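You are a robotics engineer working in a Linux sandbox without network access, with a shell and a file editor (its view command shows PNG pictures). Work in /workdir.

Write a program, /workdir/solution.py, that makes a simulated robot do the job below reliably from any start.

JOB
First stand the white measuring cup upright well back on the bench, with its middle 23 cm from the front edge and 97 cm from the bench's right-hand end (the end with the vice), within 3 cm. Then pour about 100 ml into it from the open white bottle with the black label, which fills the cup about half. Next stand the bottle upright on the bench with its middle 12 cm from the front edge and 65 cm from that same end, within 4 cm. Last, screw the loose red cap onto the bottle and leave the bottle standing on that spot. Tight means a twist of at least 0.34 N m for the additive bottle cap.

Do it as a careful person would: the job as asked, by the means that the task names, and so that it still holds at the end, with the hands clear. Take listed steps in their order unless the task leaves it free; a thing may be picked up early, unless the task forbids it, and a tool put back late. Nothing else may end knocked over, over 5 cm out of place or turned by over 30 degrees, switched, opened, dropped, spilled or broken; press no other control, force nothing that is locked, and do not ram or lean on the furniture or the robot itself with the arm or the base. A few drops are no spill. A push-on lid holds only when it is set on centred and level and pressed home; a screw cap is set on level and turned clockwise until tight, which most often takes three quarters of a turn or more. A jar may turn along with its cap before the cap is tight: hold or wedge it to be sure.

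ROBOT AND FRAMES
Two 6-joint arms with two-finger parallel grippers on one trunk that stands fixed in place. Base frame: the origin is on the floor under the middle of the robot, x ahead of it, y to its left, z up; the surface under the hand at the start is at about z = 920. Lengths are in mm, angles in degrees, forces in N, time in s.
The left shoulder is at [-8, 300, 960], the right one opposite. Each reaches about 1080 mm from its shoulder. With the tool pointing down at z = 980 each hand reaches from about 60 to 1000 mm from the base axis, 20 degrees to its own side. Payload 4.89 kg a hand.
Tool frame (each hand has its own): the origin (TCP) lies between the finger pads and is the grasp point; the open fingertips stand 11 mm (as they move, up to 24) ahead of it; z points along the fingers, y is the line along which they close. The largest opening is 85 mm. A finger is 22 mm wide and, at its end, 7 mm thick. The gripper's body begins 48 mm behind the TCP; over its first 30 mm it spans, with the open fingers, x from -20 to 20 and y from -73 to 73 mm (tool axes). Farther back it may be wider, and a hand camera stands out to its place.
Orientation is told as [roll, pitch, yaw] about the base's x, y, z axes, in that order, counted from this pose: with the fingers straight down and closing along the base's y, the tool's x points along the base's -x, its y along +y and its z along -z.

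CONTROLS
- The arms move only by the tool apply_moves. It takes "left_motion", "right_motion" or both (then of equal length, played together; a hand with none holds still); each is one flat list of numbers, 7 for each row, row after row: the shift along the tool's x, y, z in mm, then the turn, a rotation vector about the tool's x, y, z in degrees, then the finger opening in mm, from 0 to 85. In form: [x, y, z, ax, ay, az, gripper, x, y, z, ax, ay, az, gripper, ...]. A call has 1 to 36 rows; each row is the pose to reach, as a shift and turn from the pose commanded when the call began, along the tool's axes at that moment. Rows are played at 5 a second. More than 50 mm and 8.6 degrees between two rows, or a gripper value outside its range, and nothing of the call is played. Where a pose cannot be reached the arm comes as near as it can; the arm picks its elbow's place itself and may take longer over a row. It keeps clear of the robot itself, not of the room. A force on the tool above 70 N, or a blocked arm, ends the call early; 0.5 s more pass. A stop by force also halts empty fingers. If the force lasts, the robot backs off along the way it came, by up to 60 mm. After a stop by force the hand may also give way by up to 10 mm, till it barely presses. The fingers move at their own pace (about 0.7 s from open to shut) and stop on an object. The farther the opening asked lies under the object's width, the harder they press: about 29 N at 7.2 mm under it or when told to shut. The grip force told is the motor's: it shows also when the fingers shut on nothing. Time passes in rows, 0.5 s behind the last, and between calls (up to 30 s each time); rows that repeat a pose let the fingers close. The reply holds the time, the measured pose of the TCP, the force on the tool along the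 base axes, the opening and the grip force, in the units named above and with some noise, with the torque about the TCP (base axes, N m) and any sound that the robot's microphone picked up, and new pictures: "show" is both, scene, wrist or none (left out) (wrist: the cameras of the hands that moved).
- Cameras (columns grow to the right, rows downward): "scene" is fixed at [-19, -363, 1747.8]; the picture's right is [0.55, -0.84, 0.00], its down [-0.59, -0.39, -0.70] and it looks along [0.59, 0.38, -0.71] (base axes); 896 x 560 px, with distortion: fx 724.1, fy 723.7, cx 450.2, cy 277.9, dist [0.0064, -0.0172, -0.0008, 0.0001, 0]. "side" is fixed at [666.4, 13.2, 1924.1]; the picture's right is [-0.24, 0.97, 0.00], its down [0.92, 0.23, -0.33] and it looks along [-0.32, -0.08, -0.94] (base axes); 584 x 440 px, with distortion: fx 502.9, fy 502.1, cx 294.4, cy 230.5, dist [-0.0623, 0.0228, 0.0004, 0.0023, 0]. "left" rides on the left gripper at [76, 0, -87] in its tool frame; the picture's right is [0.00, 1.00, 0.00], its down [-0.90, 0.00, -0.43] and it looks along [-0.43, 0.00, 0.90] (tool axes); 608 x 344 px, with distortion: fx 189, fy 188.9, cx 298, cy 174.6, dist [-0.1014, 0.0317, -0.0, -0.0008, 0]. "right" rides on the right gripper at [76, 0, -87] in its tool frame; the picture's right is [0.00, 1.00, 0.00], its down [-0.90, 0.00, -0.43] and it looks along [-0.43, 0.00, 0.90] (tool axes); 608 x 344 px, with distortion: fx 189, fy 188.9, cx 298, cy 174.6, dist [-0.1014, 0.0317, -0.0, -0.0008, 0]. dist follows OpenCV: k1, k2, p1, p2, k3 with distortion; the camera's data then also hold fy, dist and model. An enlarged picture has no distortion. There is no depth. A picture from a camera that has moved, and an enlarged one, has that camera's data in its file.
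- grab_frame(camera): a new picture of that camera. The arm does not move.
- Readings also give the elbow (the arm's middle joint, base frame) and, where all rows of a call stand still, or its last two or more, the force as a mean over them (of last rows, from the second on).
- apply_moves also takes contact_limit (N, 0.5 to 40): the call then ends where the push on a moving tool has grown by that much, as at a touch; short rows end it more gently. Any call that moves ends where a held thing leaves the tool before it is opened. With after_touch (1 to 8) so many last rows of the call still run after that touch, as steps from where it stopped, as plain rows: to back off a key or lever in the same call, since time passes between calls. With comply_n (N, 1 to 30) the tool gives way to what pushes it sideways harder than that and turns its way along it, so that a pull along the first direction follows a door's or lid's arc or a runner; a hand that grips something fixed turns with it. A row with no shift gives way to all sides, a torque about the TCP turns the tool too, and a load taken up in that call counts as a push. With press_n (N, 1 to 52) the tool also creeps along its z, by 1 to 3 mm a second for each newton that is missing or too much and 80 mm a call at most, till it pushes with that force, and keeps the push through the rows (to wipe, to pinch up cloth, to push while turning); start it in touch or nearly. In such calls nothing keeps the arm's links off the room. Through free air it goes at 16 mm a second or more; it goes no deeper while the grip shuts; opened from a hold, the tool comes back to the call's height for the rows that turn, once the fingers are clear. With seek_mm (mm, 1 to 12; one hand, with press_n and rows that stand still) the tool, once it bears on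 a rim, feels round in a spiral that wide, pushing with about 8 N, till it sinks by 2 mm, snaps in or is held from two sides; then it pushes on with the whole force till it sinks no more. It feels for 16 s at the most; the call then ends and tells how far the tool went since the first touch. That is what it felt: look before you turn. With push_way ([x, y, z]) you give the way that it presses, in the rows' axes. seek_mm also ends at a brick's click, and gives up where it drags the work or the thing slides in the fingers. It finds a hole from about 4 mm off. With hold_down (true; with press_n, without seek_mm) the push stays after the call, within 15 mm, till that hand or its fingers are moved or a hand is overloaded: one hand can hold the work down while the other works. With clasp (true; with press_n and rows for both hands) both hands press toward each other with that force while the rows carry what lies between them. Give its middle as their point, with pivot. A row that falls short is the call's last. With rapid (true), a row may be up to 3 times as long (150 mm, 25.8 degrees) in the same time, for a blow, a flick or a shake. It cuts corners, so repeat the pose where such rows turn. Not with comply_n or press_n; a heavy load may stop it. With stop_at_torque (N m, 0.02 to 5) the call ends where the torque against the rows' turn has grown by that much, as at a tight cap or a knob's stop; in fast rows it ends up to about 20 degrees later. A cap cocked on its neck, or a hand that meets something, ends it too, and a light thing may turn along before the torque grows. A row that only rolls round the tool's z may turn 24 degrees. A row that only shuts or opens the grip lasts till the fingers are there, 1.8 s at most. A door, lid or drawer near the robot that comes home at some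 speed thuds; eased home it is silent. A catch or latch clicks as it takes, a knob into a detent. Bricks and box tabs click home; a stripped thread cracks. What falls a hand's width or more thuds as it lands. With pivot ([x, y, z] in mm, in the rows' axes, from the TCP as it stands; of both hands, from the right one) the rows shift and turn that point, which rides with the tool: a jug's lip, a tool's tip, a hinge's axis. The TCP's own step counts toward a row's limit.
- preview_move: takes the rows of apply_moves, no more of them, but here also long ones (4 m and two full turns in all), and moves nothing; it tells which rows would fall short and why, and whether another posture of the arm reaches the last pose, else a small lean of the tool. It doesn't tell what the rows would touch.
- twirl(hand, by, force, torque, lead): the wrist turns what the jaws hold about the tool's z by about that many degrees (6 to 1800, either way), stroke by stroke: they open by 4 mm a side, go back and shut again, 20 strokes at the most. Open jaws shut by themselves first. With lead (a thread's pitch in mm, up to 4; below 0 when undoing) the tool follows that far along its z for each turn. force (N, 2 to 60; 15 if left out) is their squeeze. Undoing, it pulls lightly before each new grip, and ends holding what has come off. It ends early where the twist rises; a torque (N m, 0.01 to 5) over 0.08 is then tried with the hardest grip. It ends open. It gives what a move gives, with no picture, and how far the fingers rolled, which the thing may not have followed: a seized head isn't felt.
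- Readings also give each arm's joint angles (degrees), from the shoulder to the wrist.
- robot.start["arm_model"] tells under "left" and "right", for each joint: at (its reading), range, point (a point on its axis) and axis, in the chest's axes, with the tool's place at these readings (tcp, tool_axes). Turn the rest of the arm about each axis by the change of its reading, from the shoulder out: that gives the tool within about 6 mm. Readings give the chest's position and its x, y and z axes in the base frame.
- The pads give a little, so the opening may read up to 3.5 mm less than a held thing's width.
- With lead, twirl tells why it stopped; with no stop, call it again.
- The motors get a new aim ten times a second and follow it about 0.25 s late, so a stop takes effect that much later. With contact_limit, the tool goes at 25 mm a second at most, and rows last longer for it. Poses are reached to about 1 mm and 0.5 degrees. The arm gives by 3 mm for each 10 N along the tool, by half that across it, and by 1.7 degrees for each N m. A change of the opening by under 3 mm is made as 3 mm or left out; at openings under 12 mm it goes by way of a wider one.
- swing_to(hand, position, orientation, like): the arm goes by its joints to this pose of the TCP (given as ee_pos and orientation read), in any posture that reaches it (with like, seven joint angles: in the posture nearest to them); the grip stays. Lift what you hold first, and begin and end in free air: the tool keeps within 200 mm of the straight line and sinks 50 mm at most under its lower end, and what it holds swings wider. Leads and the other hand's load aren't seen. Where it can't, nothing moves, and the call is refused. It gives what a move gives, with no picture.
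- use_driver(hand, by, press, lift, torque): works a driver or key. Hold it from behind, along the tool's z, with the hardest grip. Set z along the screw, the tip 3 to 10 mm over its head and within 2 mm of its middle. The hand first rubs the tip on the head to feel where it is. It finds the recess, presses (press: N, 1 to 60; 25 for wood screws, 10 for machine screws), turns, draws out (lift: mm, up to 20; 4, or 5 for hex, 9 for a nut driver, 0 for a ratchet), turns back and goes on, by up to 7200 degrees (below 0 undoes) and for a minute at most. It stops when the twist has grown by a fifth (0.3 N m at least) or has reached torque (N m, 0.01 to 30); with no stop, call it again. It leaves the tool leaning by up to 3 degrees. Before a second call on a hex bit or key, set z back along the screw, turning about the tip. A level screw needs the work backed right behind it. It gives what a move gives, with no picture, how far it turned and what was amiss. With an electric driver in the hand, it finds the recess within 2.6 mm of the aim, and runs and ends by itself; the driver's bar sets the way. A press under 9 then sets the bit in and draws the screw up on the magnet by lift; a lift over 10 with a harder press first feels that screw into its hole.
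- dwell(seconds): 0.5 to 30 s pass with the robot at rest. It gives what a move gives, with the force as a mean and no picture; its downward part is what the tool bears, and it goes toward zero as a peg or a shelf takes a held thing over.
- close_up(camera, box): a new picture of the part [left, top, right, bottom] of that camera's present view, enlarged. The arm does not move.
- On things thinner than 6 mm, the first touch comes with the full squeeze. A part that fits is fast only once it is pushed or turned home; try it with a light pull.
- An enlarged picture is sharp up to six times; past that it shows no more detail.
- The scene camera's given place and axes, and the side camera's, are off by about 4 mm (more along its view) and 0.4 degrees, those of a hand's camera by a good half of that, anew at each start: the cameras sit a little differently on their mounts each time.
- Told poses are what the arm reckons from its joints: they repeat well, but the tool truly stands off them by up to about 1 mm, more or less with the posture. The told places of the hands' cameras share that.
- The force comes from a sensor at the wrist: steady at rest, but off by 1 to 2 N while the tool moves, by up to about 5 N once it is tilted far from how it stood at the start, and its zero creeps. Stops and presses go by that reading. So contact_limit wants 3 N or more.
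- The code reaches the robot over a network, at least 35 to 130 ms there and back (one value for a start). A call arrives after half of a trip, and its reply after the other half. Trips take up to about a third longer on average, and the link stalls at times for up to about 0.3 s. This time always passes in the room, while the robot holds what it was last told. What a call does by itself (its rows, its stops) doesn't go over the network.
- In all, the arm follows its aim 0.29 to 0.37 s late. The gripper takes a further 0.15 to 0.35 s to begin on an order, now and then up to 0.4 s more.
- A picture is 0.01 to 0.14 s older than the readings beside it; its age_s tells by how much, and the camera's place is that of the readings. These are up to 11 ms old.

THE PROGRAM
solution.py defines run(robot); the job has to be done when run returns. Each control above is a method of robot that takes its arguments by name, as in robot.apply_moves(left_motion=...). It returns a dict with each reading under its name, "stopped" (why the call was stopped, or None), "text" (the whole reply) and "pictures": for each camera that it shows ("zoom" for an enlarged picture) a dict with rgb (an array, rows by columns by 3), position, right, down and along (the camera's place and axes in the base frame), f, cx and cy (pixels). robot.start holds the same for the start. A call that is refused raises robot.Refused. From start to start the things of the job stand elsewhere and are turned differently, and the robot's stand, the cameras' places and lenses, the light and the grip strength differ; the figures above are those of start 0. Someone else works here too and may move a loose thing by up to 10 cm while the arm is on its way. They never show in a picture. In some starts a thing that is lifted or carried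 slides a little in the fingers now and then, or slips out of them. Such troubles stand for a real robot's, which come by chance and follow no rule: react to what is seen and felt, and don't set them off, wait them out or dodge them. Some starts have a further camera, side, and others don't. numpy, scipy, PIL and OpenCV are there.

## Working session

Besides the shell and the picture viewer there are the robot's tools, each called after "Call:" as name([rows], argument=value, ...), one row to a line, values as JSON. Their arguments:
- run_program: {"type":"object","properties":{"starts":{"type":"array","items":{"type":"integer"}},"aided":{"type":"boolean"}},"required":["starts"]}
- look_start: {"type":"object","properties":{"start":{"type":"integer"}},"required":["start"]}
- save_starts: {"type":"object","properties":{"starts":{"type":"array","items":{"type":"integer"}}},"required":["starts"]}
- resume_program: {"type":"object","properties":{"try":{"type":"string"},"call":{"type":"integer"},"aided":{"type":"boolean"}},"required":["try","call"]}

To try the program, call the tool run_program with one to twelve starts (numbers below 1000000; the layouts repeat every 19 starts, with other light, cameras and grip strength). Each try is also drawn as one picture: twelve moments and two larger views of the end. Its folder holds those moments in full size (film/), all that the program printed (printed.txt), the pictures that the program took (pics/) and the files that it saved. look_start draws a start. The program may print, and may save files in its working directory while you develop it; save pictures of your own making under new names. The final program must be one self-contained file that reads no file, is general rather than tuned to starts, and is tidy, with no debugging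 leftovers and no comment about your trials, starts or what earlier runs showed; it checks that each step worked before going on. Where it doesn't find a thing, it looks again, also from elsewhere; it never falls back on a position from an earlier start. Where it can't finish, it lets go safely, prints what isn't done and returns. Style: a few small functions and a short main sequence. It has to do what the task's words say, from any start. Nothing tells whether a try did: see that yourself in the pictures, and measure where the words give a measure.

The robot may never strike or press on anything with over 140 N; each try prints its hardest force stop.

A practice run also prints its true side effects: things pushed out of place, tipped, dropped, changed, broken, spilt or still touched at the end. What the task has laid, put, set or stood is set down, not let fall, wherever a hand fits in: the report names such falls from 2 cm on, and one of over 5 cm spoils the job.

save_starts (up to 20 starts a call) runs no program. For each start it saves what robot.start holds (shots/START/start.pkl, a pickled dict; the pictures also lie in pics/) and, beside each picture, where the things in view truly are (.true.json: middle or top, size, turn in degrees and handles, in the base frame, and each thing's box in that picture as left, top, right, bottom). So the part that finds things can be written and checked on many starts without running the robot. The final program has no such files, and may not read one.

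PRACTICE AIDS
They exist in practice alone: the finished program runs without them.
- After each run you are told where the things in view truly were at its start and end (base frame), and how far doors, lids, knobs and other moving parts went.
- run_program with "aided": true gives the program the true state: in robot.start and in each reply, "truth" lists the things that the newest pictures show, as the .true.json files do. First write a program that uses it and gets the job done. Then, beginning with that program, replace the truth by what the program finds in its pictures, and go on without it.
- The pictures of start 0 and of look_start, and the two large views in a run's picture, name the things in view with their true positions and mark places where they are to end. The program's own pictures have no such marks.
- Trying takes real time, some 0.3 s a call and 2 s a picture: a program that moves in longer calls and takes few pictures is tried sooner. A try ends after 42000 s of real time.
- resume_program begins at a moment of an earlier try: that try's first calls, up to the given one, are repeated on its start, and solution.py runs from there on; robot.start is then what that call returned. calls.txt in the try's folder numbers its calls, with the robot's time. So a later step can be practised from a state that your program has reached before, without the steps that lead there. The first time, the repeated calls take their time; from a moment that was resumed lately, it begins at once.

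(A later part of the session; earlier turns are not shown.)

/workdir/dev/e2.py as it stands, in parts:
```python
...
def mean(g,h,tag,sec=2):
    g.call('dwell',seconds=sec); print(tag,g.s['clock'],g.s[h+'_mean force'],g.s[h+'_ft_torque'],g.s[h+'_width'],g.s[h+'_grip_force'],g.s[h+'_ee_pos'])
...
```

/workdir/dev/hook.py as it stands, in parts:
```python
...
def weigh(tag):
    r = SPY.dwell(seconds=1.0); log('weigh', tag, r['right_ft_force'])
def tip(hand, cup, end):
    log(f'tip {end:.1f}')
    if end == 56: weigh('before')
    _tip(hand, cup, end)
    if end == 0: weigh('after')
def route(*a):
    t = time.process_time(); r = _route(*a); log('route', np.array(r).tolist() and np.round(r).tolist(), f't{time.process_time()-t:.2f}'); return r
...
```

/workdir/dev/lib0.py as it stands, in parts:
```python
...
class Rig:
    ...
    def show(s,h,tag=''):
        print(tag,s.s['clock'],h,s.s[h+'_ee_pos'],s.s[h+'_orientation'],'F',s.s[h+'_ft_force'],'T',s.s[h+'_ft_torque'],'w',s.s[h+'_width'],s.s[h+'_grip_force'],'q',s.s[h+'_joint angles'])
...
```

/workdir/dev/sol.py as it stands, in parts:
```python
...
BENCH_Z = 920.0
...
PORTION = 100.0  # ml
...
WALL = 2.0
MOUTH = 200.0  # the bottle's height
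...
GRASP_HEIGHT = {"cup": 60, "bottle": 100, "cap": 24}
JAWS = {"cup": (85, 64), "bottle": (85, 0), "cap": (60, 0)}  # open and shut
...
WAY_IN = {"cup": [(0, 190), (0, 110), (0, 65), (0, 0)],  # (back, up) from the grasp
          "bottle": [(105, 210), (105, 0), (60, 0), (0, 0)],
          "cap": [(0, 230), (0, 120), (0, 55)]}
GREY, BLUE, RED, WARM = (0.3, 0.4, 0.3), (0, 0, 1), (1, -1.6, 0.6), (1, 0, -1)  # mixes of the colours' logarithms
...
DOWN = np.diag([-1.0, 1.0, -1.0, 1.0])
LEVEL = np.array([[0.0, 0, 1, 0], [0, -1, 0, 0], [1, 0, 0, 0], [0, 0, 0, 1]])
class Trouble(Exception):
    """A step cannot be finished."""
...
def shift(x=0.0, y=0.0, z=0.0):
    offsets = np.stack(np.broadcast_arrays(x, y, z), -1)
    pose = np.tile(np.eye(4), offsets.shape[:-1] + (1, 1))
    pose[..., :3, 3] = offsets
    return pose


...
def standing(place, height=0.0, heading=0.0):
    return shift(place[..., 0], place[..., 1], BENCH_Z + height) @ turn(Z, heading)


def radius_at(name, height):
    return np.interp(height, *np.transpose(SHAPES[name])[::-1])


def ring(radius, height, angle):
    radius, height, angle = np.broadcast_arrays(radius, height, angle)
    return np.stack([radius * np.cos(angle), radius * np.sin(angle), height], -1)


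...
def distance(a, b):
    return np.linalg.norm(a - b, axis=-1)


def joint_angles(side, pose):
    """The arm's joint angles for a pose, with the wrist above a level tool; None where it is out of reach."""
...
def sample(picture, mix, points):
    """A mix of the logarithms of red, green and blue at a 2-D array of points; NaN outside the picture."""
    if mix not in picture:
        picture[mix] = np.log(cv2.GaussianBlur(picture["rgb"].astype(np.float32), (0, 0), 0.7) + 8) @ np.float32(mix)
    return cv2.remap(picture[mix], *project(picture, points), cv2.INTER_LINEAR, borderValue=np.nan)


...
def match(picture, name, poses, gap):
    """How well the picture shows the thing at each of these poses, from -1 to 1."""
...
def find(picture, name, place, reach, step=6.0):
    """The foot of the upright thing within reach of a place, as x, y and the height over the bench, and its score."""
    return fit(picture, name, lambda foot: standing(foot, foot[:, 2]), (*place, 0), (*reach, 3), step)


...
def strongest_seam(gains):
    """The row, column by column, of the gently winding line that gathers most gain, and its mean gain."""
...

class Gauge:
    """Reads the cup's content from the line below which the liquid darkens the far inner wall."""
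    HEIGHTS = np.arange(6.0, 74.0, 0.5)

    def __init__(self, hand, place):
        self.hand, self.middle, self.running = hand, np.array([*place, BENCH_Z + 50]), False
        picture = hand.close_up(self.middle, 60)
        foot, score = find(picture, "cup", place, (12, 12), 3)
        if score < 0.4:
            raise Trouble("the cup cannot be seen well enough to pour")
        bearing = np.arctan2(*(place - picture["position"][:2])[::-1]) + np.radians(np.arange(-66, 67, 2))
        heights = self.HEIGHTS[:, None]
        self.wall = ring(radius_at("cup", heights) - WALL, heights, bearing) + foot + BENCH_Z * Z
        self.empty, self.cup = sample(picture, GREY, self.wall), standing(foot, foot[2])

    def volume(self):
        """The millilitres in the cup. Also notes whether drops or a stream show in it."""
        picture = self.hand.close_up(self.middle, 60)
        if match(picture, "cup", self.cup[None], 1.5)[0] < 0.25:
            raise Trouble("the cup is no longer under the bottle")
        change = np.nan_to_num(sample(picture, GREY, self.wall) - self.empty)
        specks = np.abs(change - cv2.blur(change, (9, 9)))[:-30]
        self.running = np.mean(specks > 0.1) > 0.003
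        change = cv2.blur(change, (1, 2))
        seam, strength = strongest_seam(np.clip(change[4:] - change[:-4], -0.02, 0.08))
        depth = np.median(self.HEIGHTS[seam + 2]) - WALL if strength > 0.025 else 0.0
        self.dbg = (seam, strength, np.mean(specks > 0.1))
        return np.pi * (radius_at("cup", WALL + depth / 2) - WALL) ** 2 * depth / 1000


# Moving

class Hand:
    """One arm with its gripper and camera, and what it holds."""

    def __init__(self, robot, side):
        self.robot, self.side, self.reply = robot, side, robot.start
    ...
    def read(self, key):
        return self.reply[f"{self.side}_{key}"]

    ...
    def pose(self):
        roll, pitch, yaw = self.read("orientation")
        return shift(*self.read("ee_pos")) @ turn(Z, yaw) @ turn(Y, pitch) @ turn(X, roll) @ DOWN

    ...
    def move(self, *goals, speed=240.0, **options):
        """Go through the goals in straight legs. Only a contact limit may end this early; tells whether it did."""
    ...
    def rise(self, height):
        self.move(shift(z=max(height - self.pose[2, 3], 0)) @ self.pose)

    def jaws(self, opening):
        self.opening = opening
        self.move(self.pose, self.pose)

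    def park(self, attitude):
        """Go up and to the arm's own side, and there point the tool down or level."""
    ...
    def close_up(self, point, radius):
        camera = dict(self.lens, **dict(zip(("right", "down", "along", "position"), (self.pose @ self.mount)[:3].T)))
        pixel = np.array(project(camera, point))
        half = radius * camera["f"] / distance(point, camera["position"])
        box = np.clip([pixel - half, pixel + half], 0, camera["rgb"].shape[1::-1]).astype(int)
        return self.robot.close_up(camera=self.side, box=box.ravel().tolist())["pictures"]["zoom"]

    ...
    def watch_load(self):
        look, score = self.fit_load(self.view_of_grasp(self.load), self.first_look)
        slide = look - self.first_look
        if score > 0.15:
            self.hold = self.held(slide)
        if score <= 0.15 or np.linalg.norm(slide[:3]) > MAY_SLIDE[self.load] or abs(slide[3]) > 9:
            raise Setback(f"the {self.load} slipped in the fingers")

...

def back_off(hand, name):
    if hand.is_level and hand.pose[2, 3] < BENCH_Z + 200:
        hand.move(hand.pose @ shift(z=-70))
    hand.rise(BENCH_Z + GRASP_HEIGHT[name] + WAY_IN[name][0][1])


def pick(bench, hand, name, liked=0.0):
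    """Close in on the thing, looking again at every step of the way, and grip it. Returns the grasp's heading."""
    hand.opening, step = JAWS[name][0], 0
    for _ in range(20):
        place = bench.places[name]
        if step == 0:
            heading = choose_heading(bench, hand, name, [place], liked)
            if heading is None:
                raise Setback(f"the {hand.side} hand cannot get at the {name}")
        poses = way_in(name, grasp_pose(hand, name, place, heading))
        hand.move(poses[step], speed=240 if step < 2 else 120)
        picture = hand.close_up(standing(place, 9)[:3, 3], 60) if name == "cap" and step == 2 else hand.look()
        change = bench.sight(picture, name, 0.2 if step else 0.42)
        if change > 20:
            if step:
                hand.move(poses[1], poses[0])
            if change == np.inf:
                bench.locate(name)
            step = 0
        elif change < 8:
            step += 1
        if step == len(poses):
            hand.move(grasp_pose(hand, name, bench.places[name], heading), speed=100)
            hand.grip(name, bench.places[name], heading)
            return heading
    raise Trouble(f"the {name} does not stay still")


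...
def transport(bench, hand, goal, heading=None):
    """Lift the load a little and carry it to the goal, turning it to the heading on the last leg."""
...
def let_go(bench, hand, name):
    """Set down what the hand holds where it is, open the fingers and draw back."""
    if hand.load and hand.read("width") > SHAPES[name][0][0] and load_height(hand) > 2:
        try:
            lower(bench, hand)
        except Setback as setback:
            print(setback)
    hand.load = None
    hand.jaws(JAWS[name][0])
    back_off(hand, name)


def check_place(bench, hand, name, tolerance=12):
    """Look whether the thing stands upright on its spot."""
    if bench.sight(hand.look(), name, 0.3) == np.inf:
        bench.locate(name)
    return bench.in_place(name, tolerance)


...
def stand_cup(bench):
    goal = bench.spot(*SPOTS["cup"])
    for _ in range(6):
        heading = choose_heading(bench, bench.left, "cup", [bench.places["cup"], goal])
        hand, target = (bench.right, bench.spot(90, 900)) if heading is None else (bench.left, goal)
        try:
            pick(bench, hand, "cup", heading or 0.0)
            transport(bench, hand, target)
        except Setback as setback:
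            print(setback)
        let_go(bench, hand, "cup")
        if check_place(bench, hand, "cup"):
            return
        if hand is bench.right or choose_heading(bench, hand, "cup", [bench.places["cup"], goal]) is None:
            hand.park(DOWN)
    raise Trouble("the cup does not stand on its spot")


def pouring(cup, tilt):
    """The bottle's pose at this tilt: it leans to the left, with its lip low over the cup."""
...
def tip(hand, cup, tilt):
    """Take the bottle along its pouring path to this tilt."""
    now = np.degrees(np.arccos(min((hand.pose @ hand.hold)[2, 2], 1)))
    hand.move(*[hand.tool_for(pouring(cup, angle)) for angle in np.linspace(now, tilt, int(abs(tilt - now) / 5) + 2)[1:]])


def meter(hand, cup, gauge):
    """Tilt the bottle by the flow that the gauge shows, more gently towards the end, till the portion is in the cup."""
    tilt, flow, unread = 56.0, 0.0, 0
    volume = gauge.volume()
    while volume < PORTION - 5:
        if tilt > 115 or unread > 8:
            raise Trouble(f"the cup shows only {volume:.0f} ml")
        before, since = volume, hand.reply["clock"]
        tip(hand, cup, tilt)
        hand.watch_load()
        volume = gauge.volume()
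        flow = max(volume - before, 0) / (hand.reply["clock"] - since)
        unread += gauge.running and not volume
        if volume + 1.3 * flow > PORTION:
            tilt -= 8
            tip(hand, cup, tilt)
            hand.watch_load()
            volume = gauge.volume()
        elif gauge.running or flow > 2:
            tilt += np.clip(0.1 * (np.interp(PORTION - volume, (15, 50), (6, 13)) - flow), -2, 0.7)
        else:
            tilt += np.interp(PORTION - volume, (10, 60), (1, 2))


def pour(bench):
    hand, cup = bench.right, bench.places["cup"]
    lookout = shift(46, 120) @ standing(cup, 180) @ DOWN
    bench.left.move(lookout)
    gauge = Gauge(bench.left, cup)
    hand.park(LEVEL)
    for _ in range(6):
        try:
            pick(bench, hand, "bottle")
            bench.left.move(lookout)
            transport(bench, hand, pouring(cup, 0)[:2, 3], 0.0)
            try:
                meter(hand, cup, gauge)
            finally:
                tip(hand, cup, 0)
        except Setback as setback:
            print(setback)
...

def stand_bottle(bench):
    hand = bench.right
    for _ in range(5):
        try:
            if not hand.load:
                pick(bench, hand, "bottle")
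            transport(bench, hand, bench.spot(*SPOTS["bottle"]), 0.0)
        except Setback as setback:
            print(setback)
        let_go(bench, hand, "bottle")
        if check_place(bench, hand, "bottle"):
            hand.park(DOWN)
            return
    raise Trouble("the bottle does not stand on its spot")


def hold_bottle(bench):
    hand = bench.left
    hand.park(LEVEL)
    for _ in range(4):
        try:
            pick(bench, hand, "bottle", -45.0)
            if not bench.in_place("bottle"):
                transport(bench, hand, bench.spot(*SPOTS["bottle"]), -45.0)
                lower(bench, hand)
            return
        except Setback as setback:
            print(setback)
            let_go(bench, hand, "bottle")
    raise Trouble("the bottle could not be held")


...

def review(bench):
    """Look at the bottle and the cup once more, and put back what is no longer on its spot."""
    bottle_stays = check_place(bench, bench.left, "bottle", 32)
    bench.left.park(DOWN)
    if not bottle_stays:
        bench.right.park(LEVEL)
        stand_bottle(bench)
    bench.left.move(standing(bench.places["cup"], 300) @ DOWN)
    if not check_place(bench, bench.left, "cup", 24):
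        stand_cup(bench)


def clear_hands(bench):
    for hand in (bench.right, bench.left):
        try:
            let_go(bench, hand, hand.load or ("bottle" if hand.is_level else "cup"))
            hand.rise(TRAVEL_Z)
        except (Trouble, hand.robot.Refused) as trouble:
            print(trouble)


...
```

```bash
cd /workdir/dev; python3 - <<'EOF'
s = open('sol.py').read()
def rep(a, b):
    global s
    assert s.count(a) == 1, (s.count(a), a)
    s = s.replace(a, b)
def between(a, b, new):
    global s
    i = s.index(a); j = s.index(b, i)
    s = s[:i] + new + s[j:]
between('class Gauge:', '# Moving', '''class Gauge:
    """Reads the cup's content from the line below which the liquid darkens the far inner wall."""
    HEIGHTS = np.arange(8.0, 74.0, 0.5)

    def __init__(self, hand, place):
        self.hand, self.place, self.running = hand, place, False
        self.lookout = shift(46, 120) @ standing(place, 180) @ DOWN
        picture = self.look()
        foot, score = find(picture, "cup", place, (12, 12), 3)
        self.cup, self.valid = standing(foot, foot[2]), score > 0.4
        bearing = np.arctan2(*(place - picture["position"][:2])[::-1]) + np.radians(np.arange(-60, 61, 2))
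        heights = self.HEIGHTS[:, None]
        self.wall = ring(radius_at("cup", heights) - WALL, heights, bearing) + self.cup[:3, 3]
        self.empty = sample(picture, GREY, self.wall)

    def look(self):
        if distance(self.hand.pose[:3, 3], self.lookout[:3, 3]) > 10:
            self.hand.move(self.lookout)
            self.hand.move(*[self.lookout] * 4)
        return self.hand.close_up(standing(self.place, 50)[:3, 3], 60)

    def volume(self):
        """The millilitres in the cup. Also notes whether it is still there, and whether drops or a stream show."""
        picture = self.look()
        self.valid &= match(picture, "cup", self.cup[None], 1.5)[0] > 0.25
        change = np.nan_to_num(sample(picture, GREY, self.wall) - self.empty)
        specks = np.abs(change - cv2.blur(change, (9, 9)))[:-30]
        self.running = np.mean(specks > 0.1) > 0.003
        change = cv2.blur(change, (3, 2))
        seam, strength = strongest_seam(np.clip(change[4:] - change[:-4], -0.02, 0.08))
        depth = np.median(self.HEIGHTS[seam + 2]) - WALL if self.valid and strength > 0.042 else 0.0
        self.dbg = (seam, strength, np.mean(specks > 0.1))
        return np.pi * (radius_at("cup", WALL + depth / 2) - WALL) ** 2 * depth / 1000


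''')
rep('''        self.move(shift(z=max(height - self.pose[2, 3], 0)) @ self.pose)
''', '''        """Go straight up to this height, or as near to it as the arm reaches."""
        for up in np.arange(height - self.pose[2, 3], 5, -20):
            if joint_angles(self.side, shift(z=up) @ self.pose) is not None:
                self.move(shift(z=up) @ self.pose)
                return
''')
between('def back_off(', 'def pick(', '')
rep('''    hand.opening, step = JAWS[name][0], 0
''', '''    hand.opening, step = JAWS[name][0], 0
    if hand.is_level != (name == "bottle"):
        hand.park(LEVEL if name == "bottle" else DOWN)
''')
rep('''        hand.move(poses[step], speed=240 if step < 2 else 120)
''', '''        hand.rise(poses[step][2, 3])
        hand.move(poses[step], speed=240 if step < 2 else 120)
''')
rep('''            if step:
                hand.move(poses[1], poses[0])
''', '''            if step:
                hand.move(poses[1], poses[0])
''')
rep('''    hand.jaws(JAWS[name][0])
    back_off(hand, name)
''', '''    hand.jaws(JAWS[name][0])
    if not hand.is_level:
        hand.rise(BENCH_Z + GRASP_HEIGHT[name] + WAY_IN[name][0][1])
    elif hand.pose[2, 3] < BENCH_Z + MOUTH:
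        hand.move(hand.pose @ shift(z=-70))
''')
between('def meter(', 'def stand_bottle(', '''def meter(hand, cup, gauge):
    """Tilt the bottle by the flow that the gauge shows, more gently towards the end, till the portion is in the cup."""
    tilt, flow, unread = 56.0, 0.0, 0
    volume = gauge.volume()
    while gauge.valid and volume < PORTION - 5:
        if tilt > 115 or unread > 12:
            raise Trouble(f"the cup shows only {volume:.0f} ml")
        before, since = volume, hand.reply["clock"]
        tip(hand, cup, tilt)
        hand.watch_load()
        volume = gauge.volume()
        flow = max(volume - before, 0) / (hand.reply["clock"] - since)
        unread += gauge.running and not volume
        if volume + 1.3 * flow > PORTION:
            tilt -= 8
            tip(hand, cup, tilt)
            hand.watch_load()
            volume = gauge.volume()
        elif gauge.running or flow > 2:
            tilt += np.clip(0.1 * (np.interp(PORTION - volume, (15, 50), (6, 13)) - flow), -2, 0.7)
        else:
            tilt += np.interp(PORTION - volume, (10, 60), (1, 2))


def pour(bench):
    hand, gauge = bench.right, Gauge(bench.left, bench.places["cup"])
    for _ in range(6):
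        cup = gauge.cup[:2, 3]
        try:
            pick(bench, hand, "bottle")
            transport(bench, hand, pouring(cup, 0)[:2, 3], 0.0)
            try:
                meter(hand, cup, gauge)
            finally:
                tip(hand, cup, 0)
        except Setback as setback:
            print(setback)
            let_go(bench, hand, "bottle")
        volume = gauge.volume()
        if volume > PORTION - 12:
            print(f"the cup holds about {volume:.0f} ml")
            return
        if hand.load:
            let_go(bench, hand, "bottle")
        if not gauge.valid:
            hand.park(LEVEL)
            stand_cup(bench)
            gauge = Gauge(bench.left, bench.places["cup"])
    raise Trouble("the portion could not be poured")


''')
rep('''        if check_place(bench, hand, "bottle"):
            hand.park(DOWN)
            return
''', '''        if check_place(bench, hand, "bottle"):
            hand.park(DOWN)
            return
''')
rep('''    hand = bench.left
    hand.park(LEVEL)
''', '''    hand = bench.left
''')
rep('''                hand.park(DOWN)
                let_go(bench, bench.left, "bottle")
                return
''', '''                hand.park(DOWN)
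                let_go(bench, bench.left, "bottle")
                return
''')
between('def review(', 'def clear_hands(', '''def review(bench):
    """Look whether the bottle and the cup still stand on their spots."""
    if not check_place(bench, bench.left, "bottle", 35):
        raise Trouble("the bottle has left its spot")
    bench.left.park(DOWN)
    bench.left.move(standing(bench.places["cup"], 300) @ DOWN)
    if not check_place(bench, bench.left, "cup", 24):
        stand_cup(bench)


''')
open('sol.py', 'w').write(s)
EOF
sed -n '/^def pick/,/^def route/p;/^def let_go/,/^def pouring/p' sol.py
```

```text
def pick(bench, hand, name, liked=0.0):
    """Close in on the thing, looking again at every step of the way, and grip it. Returns the grasp's heading."""
    hand.opening, step = JAWS[name][0], 0
    if hand.is_level != (name == "bottle"):
        hand.park(LEVEL if name == "bottle" else DOWN)
    for _ in range(20):
        place = bench.places[name]
        if step == 0:
            heading = choose_heading(bench, hand, name, [place], liked)
            if heading is None:
                raise Setback(f"the {hand.side} hand cannot get at the {name}")
        poses = way_in(name, grasp_pose(hand, name, place, heading))
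        hand.rise(poses[step][2, 3])
        hand.move(poses[step], speed=240 if step < 2 else 120)
        picture = hand.close_up(standing(place, 9)[:3, 3], 60) if name == "cap" and step == 2 else hand.look()
        change = bench.sight(picture, name, 0.2 if step else 0.42)
        if change > 20:
            if step:
                hand.move(poses[1], poses[0])
            if change == np.inf:
                bench.locate(name)
            step = 0
        elif change < 8:
            step += 1
        if step == len(poses):
            hand.move(grasp_pose(hand, name, bench.places[name], heading), speed=100)
            hand.grip(name, bench.places[name], heading)
            return heading
    raise Trouble(f"the {name} does not stay still")


def route(bench, hand, goal, heading):
def let_go(bench, hand, name):
    """Set down what the hand holds where it is, open the fingers and draw back."""
    if hand.load and hand.read("width") > SHAPES[name][0][0] and load_height(hand) > 2:
        try:
            lower(bench, hand)
        except Setback as setback:
            print(setback)
    hand.load = None
    hand.jaws(JAWS[name][0])
    if not hand.is_level:
        hand.rise(BENCH_Z + GRASP_HEIGHT[name] + WAY_IN[name][0][1])
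    elif hand.pose[2, 3] < BENCH_Z + MOUTH:
        hand.move(hand.pose @ shift(z=-70))


def check_place(bench, hand, name, tolerance=12):
    """Look whether the thing stands upright on its spot."""
    if bench.sight(hand.look(), name, 0.3) == np.inf:
        bench.locate(name)
    return bench.in_place(name, tolerance)


# The job

def stand_cup(bench):
    goal = bench.spot(*SPOTS["cup"])
    for _ in range(6):
        heading = choose_heading(bench, bench.left, "cup", [bench.places["cup"], goal])
        hand, target = (bench.right, bench.spot(90, 900)) if heading is None else (bench.left, goal)
        try:
            pick(bench, hand, "cup", heading or 0.0)
            transport(bench, hand, target)
        except Setback as setback:
            print(setback)
        let_go(bench, hand, "cup")
        if check_place(bench, hand, "cup"):
            return
        if hand is bench.right or choose_heading(bench, hand, "cup", [bench.places["cup"], goal]) is None:
            hand.park(DOWN)
    raise Trouble("the cup does not stand on its spot")


def pouring(cup, tilt):
```

```bash
cd /workdir/dev; python3 - <<'EOF'
s = open('sol.py').read()
def rep(a, b):
    global s
    assert s.count(a) == 1, (s.count(a), a)
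    s = s.replace(a, b)
def between(a, b, new):
    global s
    i = s.index(a); j = s.index(b, i)
    s = s[:i] + new + s[j:]
between('def pour(', 'def stand_bottle(', '''def pour_into(bench, gauge):
    """Fetch the bottle, pour from it and bring it upright again."""
    hand, cup = bench.right, gauge.cup[:2, 3]
    try:
        if not hand.load:
            pick(bench, hand, "bottle")
        transport(bench, hand, pouring(cup, 0)[:2, 3], 0.0)
        try:
            meter(hand, cup, gauge)
        finally:
            tip(hand, cup, 0)
    except Setback as setback:
        print(setback)
        let_go(bench, hand, "bottle")


def pour(bench):
    gauge = Gauge(bench.left, bench.places["cup"])
    for _ in range(6):
        if gauge.valid:
            pour_into(bench, gauge)
        volume = gauge.volume()
        if volume > PORTION - 12:
            print(f"the cup holds about {volume:.0f} ml")
            return
        if not gauge.valid:
            print("the cup is no longer where it was stood")
            let_go(bench, bench.right, "bottle")
            bench.right.park(LEVEL)
            stand_cup(bench)
            gauge = Gauge(bench.left, bench.places["cup"])
    raise Trouble("the portion could not be poured")


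''')
rep('''            let_go(bench, hand, hand.load or ("bottle" if hand.is_level else "cup"))
''', '''            if hand.load:
                let_go(bench, hand, hand.load)
            hand.jaws(85)
''')
open('sol.py', 'w').write(s)
h = open('hook.py').read()
h = h.replace("    if end == 56: weigh('before')\n", "").replace("    if end == 0: weigh('after')\n", "")
open('hook.py', 'w').write(h)
EOF
cd ..; cat dev/sol.py dev/hook.py > solution.py; python3 -m pyflakes dev/sol.py; python3 -c "import ast;ast.parse(open('solution.py').read())"
```

```text
python3.13: No module named pyflakes
```

Call:
run_program(starts=[35,53,55,57,58,60,62,63], aided=true)

```text
start 35: the program ran to its end; ended at 269 s after 264 calls; force stops 0; side effects: none; picture: runs/017_start35/film.png
truly, at the start (base frame, mm): measuring cup middle [462.0, -173.0, 960.0], turned 10.0 degrees; long workbench top [830.0, 450.0, 920.0], turned 180.0 degrees; additive bottle middle [701.0, -402.0, 1020.0], turned -18.0 degrees; socket case lid middle [538.0, -610.0, 956.0], turned to -0.0 degrees (shut 0.0, open 115.0); socket case middle [540.0, -610.0, 931.0], turned -90.0 degrees; additive bottle cap middle [520.0, -300.0, 929.0], turned 180.0 degrees; bench vice screw handle middle [708.0, -314.0, 1001.0], turned to 840.0 degrees (shut 0.0, open 4800.0); bench vice jaw middle [785.0, -320.0, 999.0], slid to 14.0 (shut 0.0, open 80.0)
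truly, at the end (base frame, mm): measuring cup middle [607.0, 200.0, 960.0], turned 15.0 degrees; long workbench top [830.0, 450.0, 920.0], turned 180.0 degrees; additive bottle middle [511.0, -123.0, 1020.0], turned -30.0 degrees; paint tin middle [700.0, 300.0, 975.0], turned -90.0 degrees; socket case lid middle [538.0, -610.0, 956.0], turned to -0.0 degrees (shut 0.0, open 115.0); socket middle [694.0, 230.0, 938.0], turned -88.0 degrees; additive bottle cap middle [511.0, -123.0, 1130.0], turned -100.0 degrees; spark plug middle [683.0, 142.0, 930.0], turned -100.0 degrees; carburettor middle [700.0, 40.0, 949.0], turned -90.0 degrees; socket case middle [540.0, -610.0, 931.0], turned -90.0 degrees; sooty spark plug middle [783.0, 141.0, 930.0], turned -85.0 degrees; socket middle [693.0, 381.0, 937.0], turned -86.0 degrees; bench vice screw handle middle [708.0, -314.0, 1001.0], turned to 840.0 degrees (shut 0.0, open 4800.0); screwdriver middle [821.0, 175.0, 931.0], turned -93.0 degrees; piston middle [759.0, 389.0, 946.0], turned -92.0 degrees; fitted spark plug middle [870.0, 340.0, 991.0], turned -176.0 degrees
truly, parts that move: socket case lid turns from 0 (shut) to 115 (open) degrees: -0 at the start, -0 to -0 on the way, -0 at the end; bench vice screw handle turns from 0 (shut) to 4800 (open) degrees: 840 at the start, 840 to 840 on the way, 840 at the end; bench vice jaw slides from 0 (shut) to 80 (open) mm: 14 at the start, 14 to 14 on the way, 14 at the end; chain splitter lever turns from 0 (shut) to 70 (open) degrees: -0 at the start, -0 to -0 on the way, -0 at the end; chain splitter ram slides from 0 (shut) to 28 (open) mm: -0 at the start, -0 to -0 on the way, -0 at the end; spark test button slides from 0 (shut) to 5 (open) mm: -0 at the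 start, -0 to -0 on the way, -0 at the end
the cup slipped in the fingers
the bottle slipped in the fingers
the cup holds about 94 ml
the job is done
 sim 269.3 wall 1884

start 53: the program ran to its end; ended at 67 s after 57 calls; force stops 0; side effects: none; picture: runs/017_start53/film.png
truly, at the start (base frame, mm): measuring cup middle [497.0, 62.0, 960.0], turned 102.0 degrees; long workbench top [830.0, 450.0, 920.0], turned 180.0 degrees; additive bottle middle [596.0, -278.0, 1020.0], turned 24.0 degrees; additive bottle cap middle [520.0, -300.0, 929.0], turned 180.0 degrees; bench vice screw handle middle [708.0, -314.0, 1001.0], turned to 840.0 degrees (shut 0.0, open 4800.0); bench vice jaw middle [785.0, -320.0, 999.0], slid to 14.0 (shut 0.0, open 80.0); piece of chain middle [760.0, -200.0, 925.0], turned -95.0 degrees; socket case lid middle [538.0, -610.0, 956.0], turned to -0.0 degrees (shut 0.0, open 115.0)
truly, at the end (base frame, mm): measuring cup middle [602.0, 201.0, 960.0], turned 103.0 degrees; long workbench top [830.0, 450.0, 920.0], turned 180.0 degrees; additive bottle middle [567.0, -54.0, 1020.0], turned 25.0 degrees; carburettor middle [700.0, 40.0, 949.0], turned -90.0 degrees; spark plug middle [683.0, 142.0, 930.0], turned -100.0 degrees; piece of chain middle [760.0, -200.0, 925.0], turned -95.0 degrees; additive bottle cap middle [520.0, -300.0, 929.0], turned 180.0 degrees; ratchet middle [826.0, -62.0, 934.0], turned -93.0 degrees; bench vice screw handle middle [708.0, -314.0, 1001.0], turned to 840.0 degrees (shut 0.0, open 4800.0); sooty spark plug middle [783.0, 141.0, 930.0], turned -85.0 degrees; socket middle [694.0, 230.0, 938.0], turned -88.0 degrees; bolt middle [875.0, -2.0, 945.0], turned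 -90.0 degrees; paint tin middle [700.0, 300.0, 975.0], turned -90.0 degrees; nut middle [876.0, 43.0, 925.0], turned -90.0 degrees; bench vice jaw middle [785.0, -320.0, 999.0], slid to 14.0 (shut 0.0, open 80.0); socket middle [693.0, 381.0, 937.0], turned -86.0 degrees
truly, parts that move: bench vice screw handle turns from 0 (shut) to 4800 (open) degrees: 840 at the start, 840 to 840 on the way, 840 at the end; bench vice jaw slides from 0 (shut) to 80 (open) mm: 14 at the start, 14 to 14 on the way, 14 at the end; socket case lid turns from 0 (shut) to 115 (open) degrees: -0 at the start, -0 to -0 on the way, -0 at the end; chain splitter lever turns from 0 (shut) to 70 (open) degrees: -0 at the start, -0 to -0 on the way, -0 at the end; chain splitter ram slides from 0 (shut) to 28 (open) mm: -0 at the start, -0 to -0 on the way, -0 at the end; spark test button slides from 0 (shut) to 5 (open) mm: -0 at the start, -0 to -0 on the way, -0 at the end
the cup slipped in the fingers
the right hand fell short of its aim
the right hand fell short of its aim; not done: pour, stand bottle, screw cap, review
 sim 67.4 wall 122

start 55: the program ran to its end; ended at 239 s after 212 calls; force stops 0; side effects: none; picture: runs/017_start55/film.png
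truly, at the start (base frame, mm): measuring cup middle [575.0, 186.0, 960.0], turned 103.0 degrees; long workbench top [830.0, 450.0, 920.0], turned 180.0 degrees; additive bottle middle [495.0, -213.0, 1020.0], turned -121.0 degrees; additive bottle cap middle [520.0, -300.0, 929.0], turned 180.0 degrees
truly, at the end (base frame, mm): measuring cup middle [610.0, 201.0, 960.0], turned 105.0 degrees; long workbench top [830.0, 450.0, 920.0], turned 180.0 degrees; additive bottle middle [497.0, -121.0, 1020.0], turned -120.0 degrees; paint tin middle [700.0, 300.0, 975.0], turned -90.0 degrees; socket case lid middle [538.0, -610.0, 956.0], turned to -0.0 degrees (shut 0.0, open 115.0); socket middle [694.0, 230.0, 938.0], turned -88.0 degrees; additive bottle cap middle [497.0, -121.0, 1129.0], turned -89.0 degrees; spark plug middle [683.0, 142.0, 930.0], turned -100.0 degrees; carburettor middle [700.0, 40.0, 949.0], turned -90.0 degrees; socket case middle [540.0, -610.0, 931.0], turned -90.0 degrees; sooty spark plug middle [783.0, 141.0, 930.0], turned -85.0 degrees; socket middle [693.0, 381.0, 937.0], turned -86.0 degrees; bench vice screw handle middle [708.0, -314.0, 1001.0], turned to 840.0 degrees (shut 0.0, open 4800.0); screwdriver middle [821.0, 175.0, 931.0], turned -93.0 degrees; piston middle [759.0, 389.0, 946.0], turned -92.0 degrees; fitted spark plug middle [870.0, 340.0, 991.0], turned -176.0 degrees
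truly, parts that move: bench vice screw handle turns from 0 (shut) to 4800 (open) degrees: 840 at the start, 840 to 840 on the way, 840 at the end; bench vice jaw slides from 0 (shut) to 80 (open) mm: 14 at the start, 14 to 14 on the way, 14 at the end; chain splitter lever turns from 0 (shut) to 70 (open) degrees: -0 at the start, -0 to -0 on the way, -0 at the end; chain splitter ram slides from 0 (shut) to 28 (open) mm: -0 at the start, -0 to -0 on the way, -0 at the end; socket case lid turns from 0 (shut) to 115 (open) degrees: -0 at the start, -0 to -0 on the way, -0 at the end; spark test button slides from 0 (shut) to 5 (open) mm: -0 at the start, -0 to -0 on the way, -0 at the end
the cup holds about 103 ml
the job is done
 sim 239.3 wall 1809

start 57: the program ran to its end; ended at 222 s after 226 calls; force stops 0; side effects: none; picture: runs/017_start57/film.png
truly, at the start (base frame, mm): measuring cup middle [464.0, -206.0, 960.0], turned -5.0 degrees; long workbench top [830.0, 450.0, 920.0], turned 180.0 degrees; additive bottle middle [573.0, 9.0, 1020.0], turned -48.0 degrees; bench vice screw handle middle [708.0, -314.0, 1001.0], turned to 840.0 degrees (shut 0.0, open 4800.0); additive bottle cap middle [520.0, -300.0, 929.0], turned 180.0 degrees; bench vice jaw middle [785.0, -320.0, 999.0], slid to 14.0 (shut 0.0, open 80.0); socket case lid middle [538.0, -610.0, 956.0], turned to -0.0 degrees (shut 0.0, open 115.0); socket case middle [540.0, -610.0, 931.0], turned -90.0 degrees; piece of chain middle [760.0, -200.0, 925.0], turned -95.0 degrees; cordless drill middle [942.0, -456.0, 1161.0], turned -99.0 degrees
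truly, at the end (base frame, mm): measuring cup middle [608.0, 201.0, 960.0], turned -6.0 degrees; long workbench top [830.0, 450.0, 920.0], turned 180.0 degrees; additive bottle middle [502.0, -116.0, 1020.0], turned -60.0 degrees; paint tin middle [700.0, 300.0, 975.0], turned -90.0 degrees; socket case lid middle [538.0, -610.0, 956.0], turned to -0.0 degrees (shut 0.0, open 115.0); additive bottle cap middle [502.0, -116.0, 1130.0], turned -100.0 degrees; socket middle [694.0, 230.0, 938.0], turned -88.0 degrees; spark plug middle [683.0, 142.0, 930.0], turned -100.0 degrees; carburettor middle [700.0, 40.0, 949.0], turned -90.0 degrees; socket case middle [540.0, -610.0, 931.0], turned -90.0 degrees; sooty spark plug middle [783.0, 141.0, 930.0], turned -85.0 degrees; socket middle [693.0, 381.0, 937.0], turned -86.0 degrees; bench vice screw handle middle [708.0, -314.0, 1001.0], turned to 840.0 degrees (shut 0.0, open 4800.0); screwdriver middle [821.0, 175.0, 931.0], turned -93.0 degrees; piston middle [759.0, 389.0, 946.0], turned -92.0 degrees; fitted spark plug middle [870.0, 340.0, 991.0], turned -176.0 degrees
truly, parts that move: bench vice screw handle turns from 0 (shut) to 4800 (open) degrees: 840 at the start, 840 to 840 on the way, 840 at the end; bench vice jaw slides from 0 (shut) to 80 (open) mm: 14 at the start, 14 to 14 on the way, 14 at the end; socket case lid turns from 0 (shut) to 115 (open) degrees: -0 at the start, -0 to -0 on the way, -0 at the end; chain splitter lever turns from 0 (shut) to 70 (open) degrees: -0 at the start, -0 to -0 on the way, -0 at the end; chain splitter ram slides from 0 (shut) to 28 (open) mm: -0 at the start, -0 to -0 on the way, -0 at the end; spark test button slides from 0 (shut) to 5 (open) mm: -0 at the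 start, -0 to -0 on the way, -0 at the end
the cup holds about 101 ml
the job is done
 sim 222.2 wall 1758

start 58: the program ran to its end; ended at 217 s after 213 calls; force stops 0; side effects: none; picture: runs/017_start58/film.png
truly, at the start (base frame, mm): measuring cup middle [508.0, 94.0, 960.0], turned 92.0 degrees; long workbench top [830.0, 450.0, 920.0], turned -180.0 degrees; additive bottle middle [569.0, -84.0, 1020.0], turned -35.0 degrees; paint tin middle [700.0, 300.0, 975.0], turned -90.0 degrees; spark plug middle [683.0, 142.0, 930.0], turned -100.0 degrees; socket middle [694.0, 230.0, 938.0], turned -88.0 degrees; carburettor middle [700.0, 40.0, 949.0], turned -90.0 degrees; additive bottle cap middle [520.0, -300.0, 929.0], turned 180.0 degrees
truly, at the end (base frame, mm): measuring cup middle [609.0, 199.0, 960.0], turned 92.0 degrees; long workbench top [830.0, 450.0, 920.0], turned -180.0 degrees; additive bottle middle [499.0, -119.0, 1020.0], turned -45.0 degrees; paint tin middle [700.0, 300.0, 975.0], turned -90.0 degrees; socket case lid middle [538.0, -610.0, 956.0], turned to -0.0 degrees (shut 0.0, open 115.0); additive bottle cap middle [499.0, -119.0, 1130.0], turned -93.0 degrees; socket middle [694.0, 230.0, 938.0], turned -88.0 degrees; spark plug middle [683.0, 142.0, 930.0], turned -100.0 degrees; carburettor middle [700.0, 40.0, 949.0], turned -90.0 degrees; socket case middle [540.0, -610.0, 931.0], turned -90.0 degrees; sooty spark plug middle [783.0, 142.0, 930.0], turned -85.0 degrees; bench vice screw handle middle [708.0, -314.0, 1001.0], turned to 840.0 degrees (shut 0.0, open 4800.0); socket middle [693.0, 381.0, 937.0], turned -86.0 degrees; screwdriver middle [821.0, 176.0, 931.0], turned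 -93.0 degrees; piston middle [759.0, 389.0, 946.0], turned -92.0 degrees; fitted spark plug middle [870.0, 340.0, 991.0], turned -176.0 degrees
truly, parts that move: bench vice screw handle turns from 0 (shut) to 4800 (open) degrees: 840 at the start, 840 to 840 on the way, 840 at the end; bench vice jaw slides from 0 (shut) to 80 (open) mm: 14 at the start, 14 to 14 on the way, 14 at the end; chain splitter lever turns from 0 (shut) to 70 (open) degrees: -0 at the start, -0 to -0 on the way, -0 at the end; chain splitter ram slides from 0 (shut) to 28 (open) mm: -0 at the start, -0 to -0 on the way, -0 at the end; socket case lid turns from 0 (shut) to 115 (open) degrees: -0 at the start, -0 to -0 on the way, -0 at the end; spark test button slides from 0 (shut) to 5 (open) mm: -0 at the start, -0 to -0 on the way, -0 at the end
the cup holds about 96 ml
the job is done
 sim 217.1 wall 1617

start 60: the program ran to its end; ended at 264 s after 255 calls; force stops 0; side effects: none; picture: runs/017_start60/film.png
truly, at the start (base frame, mm): measuring cup middle [553.0, -225.0, 960.0], turned 78.0 degrees; additive bottle middle [741.0, -47.0, 1020.0], turned 89.0 degrees; additive bottle cap middle [520.0, -300.0, 929.0], turned 180.0 degrees; bench vice screw handle middle [708.0, -314.0, 1001.0], turned to 840.0 degrees (shut 0.0, open 4800.0); socket case lid middle [538.0, -610.0, 956.0], turned to -0.0 degrees (shut 0.0, open 115.0); bench vice jaw middle [785.0, -320.0, 999.0], slid to 14.0 (shut 0.0, open 80.0); carburettor middle [700.0, 40.0, 949.0], turned -90.0 degrees; spark plug middle [683.0, 142.0, 930.0], turned -100.0 degrees; socket case middle [540.0, -610.0, 931.0], turned -90.0 degrees
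truly, at the end (base frame, mm): measuring cup middle [609.0, 205.0, 960.0], turned 75.0 degrees; long workbench top [830.0, 450.0, 920.0], turned -180.0 degrees; additive bottle middle [499.0, -116.0, 1020.0], turned 71.0 degrees; paint tin middle [700.0, 300.0, 975.0], turned -90.0 degrees; socket case lid middle [538.0, -610.0, 956.0], turned to -0.0 degrees (shut 0.0, open 115.0); socket middle [694.0, 230.0, 938.0], turned -88.0 degrees; additive bottle cap middle [499.0, -116.0, 1130.0], turned -93.0 degrees; spark plug middle [683.0, 142.0, 930.0], turned -100.0 degrees; carburettor middle [700.0, 40.0, 949.0], turned -90.0 degrees; socket case middle [540.0, -610.0, 931.0], turned -90.0 degrees; sooty spark plug middle [783.0, 142.0, 930.0], turned -85.0 degrees; socket middle [693.0, 381.0, 937.0], turned -86.0 degrees; bench vice screw handle middle [708.0, -314.0, 1001.0], turned to 840.0 degrees (shut 0.0, open 4800.0); screwdriver middle [821.0, 176.0, 931.0], turned -93.0 degrees; piston middle [759.0, 389.0, 946.0], turned -92.0 degrees; fitted spark plug middle [870.0, 340.0, 991.0], turned -176.0 degrees
truly, parts that move: bench vice screw handle turns from 0 (shut) to 4800 (open) degrees: 840 at the start, 840 to 840 on the way, 840 at the end; socket case lid turns from 0 (shut) to 115 (open) degrees: -0 at the start, -0 to -0 on the way, -0 at the end; bench vice jaw slides from 0 (shut) to 80 (open) mm: 14 at the start, 14 to 14 on the way, 14 at the end; chain splitter lever turns from 0 (shut) to 70 (open) degrees: -0 at the start, -0 to -0 on the way, -0 at the end; chain splitter ram slides from 0 (shut) to 28 (open) mm: -0 at the start, -0 to -0 on the way, -0 at the end; spark test button slides from 0 (shut) to 5 (open) mm: -0 at the start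, -0 to -0 on the way, -0 at the end
the cup holds about 99 ml
the job is done
 sim 264.2 wall 1864

start 62: the program ran to its end; ended at 230 s after 226 calls; force stops 0; side effects: none; picture: runs/017_start62/film.png
truly, at the start (base frame, mm): measuring cup middle [611.0, 115.0, 960.0], turned 177.0 degrees; long workbench top [830.0, 450.0, 920.0], turned 180.0 degrees; additive bottle middle [577.0, -229.0, 1020.0], turned -5.0 degrees; additive bottle cap middle [520.0, -300.0, 929.0], turned 180.0 degrees; bench vice screw handle middle [708.0, -314.0, 1001.0], turned to 840.0 degrees (shut 0.0, open 4800.0); bench vice jaw middle [785.0, -320.0, 999.0], slid to 14.0 (shut 0.0, open 80.0); piece of chain middle [760.0, -200.0, 925.0], turned -95.0 degrees; carburettor middle [700.0, 40.0, 949.0], turned -90.0 degrees; spark plug middle [683.0, 142.0, 930.0], turned -100.0 degrees
truly, at the end (base frame, mm): measuring cup middle [608.0, 198.0, 960.0], turned 177.0 degrees; long workbench top [830.0, 450.0, 920.0], turned 180.0 degrees; additive bottle middle [505.0, -122.0, 1020.0], turned 0.0 degrees; paint tin middle [700.0, 300.0, 975.0], turned -90.0 degrees; socket case lid middle [538.0, -610.0, 956.0], turned to -0.0 degrees (shut 0.0, open 115.0); socket middle [694.0, 230.0, 938.0], turned -88.0 degrees; additive bottle cap middle [505.0, -122.0, 1130.0], turned -96.0 degrees; spark plug middle [683.0, 142.0, 930.0], turned -100.0 degrees; carburettor middle [700.0, 40.0, 949.0], turned -90.0 degrees; socket case middle [540.0, -610.0, 931.0], turned -90.0 degrees; sooty spark plug middle [783.0, 141.0, 930.0], turned -85.0 degrees; bench vice screw handle middle [708.0, -314.0, 1001.0], turned to 840.0 degrees (shut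 0.0, open 4800.0); socket middle [693.0, 381.0, 937.0], turned -86.0 degrees; screwdriver middle [821.0, 175.0, 931.0], turned -93.0 degrees; piston middle [759.0, 389.0, 946.0], turned -92.0 degrees; fitted spark plug middle [870.0, 340.0, 991.0], turned -176.0 degrees
truly, parts that move: bench vice screw handle turns from 0 (shut) to 4800 (open) degrees: 840 at the start, 840 to 840 on the way, 840 at the end; bench vice jaw slides from 0 (shut) to 80 (open) mm: 14 at the start, 14 to 14 on the way, 14 at the end; chain splitter lever turns from 0 (shut) to 70 (open) degrees: -0 at the start, -0 to -0 on the way, -0 at the end; chain splitter ram slides from 0 (shut) to 28 (open) mm: -0 at the start, -0 to -0 on the way, -0 at the end; socket case lid turns from 0 (shut) to 115 (open) degrees: -0 at the start, -0 to -0 on the way, -0 at the end; spark test button slides from 0 (shut) to 5 (open) mm: -0 at the start, -0 to -0 on the way, -0 at the end
the cup holds about 104 ml
the job is done
 sim 230.4 wall 1866

start 63: the program ran to its end; ended at 281 s after 247 calls; force stops 0; side effects: none; picture: runs/017_start63/film.png
truly, at the start (base frame, mm): measuring cup middle [520.0, 135.0, 960.0], turned 7.0 degrees; additive bottle middle [537.0, -148.0, 1020.0], turned 118.0 degrees; spark plug middle [683.0, 142.0, 930.0], turned -100.0 degrees; paint tin middle [700.0, 300.0, 975.0], turned -90.0 degrees; additive bottle cap middle [520.0, -300.0, 929.0], turned 180.0 degrees; socket middle [694.0, 230.0, 938.0], turned -88.0 degrees; carburettor middle [700.0, 40.0, 949.0], turned -90.0 degrees; bench vice screw handle middle [708.0, -314.0, 1001.0], turned to 840.0 degrees (shut 0.0, open 4800.0); socket middle [693.0, 381.0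, 937.0], turned -86.0 degrees
truly, at the end (base frame, mm): measuring cup middle [609.0, 200.0, 960.0], turned 24.0 degrees; long workbench top [830.0, 450.0, 920.0], turned 180.0 degrees; additive bottle middle [508.0, -120.0, 1020.0], turned 91.0 degrees; paint tin middle [700.0, 300.0, 975.0], turned -90.0 degrees; socket case lid middle [538.0, -610.0, 956.0], turned to -0.0 degrees (shut 0.0, open 115.0); additive bottle cap middle [508.0, -120.0, 1130.0], turned -95.0 degrees; socket middle [694.0, 230.0, 938.0], turned -88.0 degrees; spark plug middle [683.0, 142.0, 930.0], turned -100.0 degrees; carburettor middle [700.0, 40.0, 949.0], turned -90.0 degrees; socket case middle [540.0, -610.0, 931.0], turned -90.0 degrees; sooty spark plug middle [783.0, 141.0, 930.0], turned -85.0 degrees; bench vice screw handle middle [708.0, -314.0, 1001.0], turned to 840.0 degrees (shut 0.0, open 4800.0); socket middle [693.0, 381.0, 937.0], turned -86.0 degrees; screwdriver middle [821.0, 175.0, 931.0], turned -93.0 degrees; piston middle [759.0, 389.0, 946.0], turned -92.0 degrees; fitted spark plug middle [870.0, 340.0, 991.0], turned -176.0 degrees
truly, parts that move: bench vice screw handle turns from 0 (shut) to 4800 (open) degrees: 840 at the start, 840 to 840 on the way, 840 at the end; bench vice jaw slides from 0 (shut) to 80 (open) mm: 14 at the start, 14 to 14 on the way, 14 at the end; chain splitter lever turns from 0 (shut) to 70 (open) degrees: -0 at the start, -0 to -0 on the way, -0 at the end; chain splitter ram slides from 0 (shut) to 28 (open) mm: -0 at the start, -0 to -0 on the way, -0 at the end; socket case lid turns from 0 (shut) to 115 (open) degrees: -0 at the start, -0 to -0 on the way, -0 at the end; spark test button slides from 0 (shut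) to 5 (open) mm: -0 at the start, -0 to -0 on the way, -0 at the end
the left hand was stopped: stopped in row 5 (left hand): the held thing left the tool; the commanded pose is now the measured one
the cup holds about 97 ml
the job is done
 sim 280.8 wall 1815
```

```bash
cd /workdir; tail -14 runs/017_start53/out.txt | cut -c1-170; tail -12 runs/017_start53/calls.txt | tr '\n' ';'
```

```text
[30 35.1] fit __init__ cup [604.  202.1  -3.4] 0.89 err [ 2.   1.1 -3.4] tilt 0.0/0 t0.06
[35 44.7] fit sight bottle [ 592.5 -274.4   -0. ] 0.75 err [-3.5  3.6 -0. ] tilt 0.0/0 t0.08
[37 46.5] fit sight bottle [ 594.2 -275.5   -2.8] 0.67 err [-1.8  2.5 -2.8] tilt 0.0/0 t0.09
[39 48.5] fit sight bottle [ 594.4 -276.1   -3.2] 0.67 err [-1.6  1.9 -3.2] tilt 0.0/0 t0.09
[41 49.9] fit sight bottle [ 595.2 -276.8   -3.6] 0.57 err [-0.8  1.2 -3.6] tilt 0.0/0 t0.08
[44 53.1] fit grip bottle [-3.1 -1.4  2.1  0. ] 0.59 err [ 0.7  1.2 -3.1] tilt 0.0/0 t0.12
[44 53.1] route [[582.0, -209.0], [567.0, -75.0], [551.0, 60.0], [604.0, 96.0]] t0.08
[46 54.5] fit watch_load bottle [-3.2 -1.   1.6 -0.1] 0.56 err [ 0.3  0.8 -2.9] tilt 0.1/0 t0.12
[48 55.9] fit watch_load bottle [-3.  -1.1  2.4  0.4] 0.58 err [ 1.3  0.2 -2.9] tilt 0.4/0 t0.13
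[50 57.9] fit watch_load bottle [-4.2 -1.3  1.2  0.2] 0.47 err [ 0.2  1.2 -4.5] tilt 0.1/0 t0.13
the right hand fell short of its aim
[52 61.1] STOP apply_moves stopped in row 1 (right hand): the force on the tool changed by as muc  1019.9
the right hand fell short of its aim; not done: pour, stand bottle, screw cap, review
[57 67.4] end wall 122
46 54.5 s grab_frame;47 55.9 s apply_moves;48 55.9 s grab_frame;49 57.9 s apply_moves;50 58.0 s grab_frame;51 59.1 s apply_moves;52 61.1 s apply_moves;53 62.8 s apply_moves;54 63.6 s apply_moves;55 64.7 s apply_moves;56 65.7 s apply_moves;57 67.4 s apply_moves;
```

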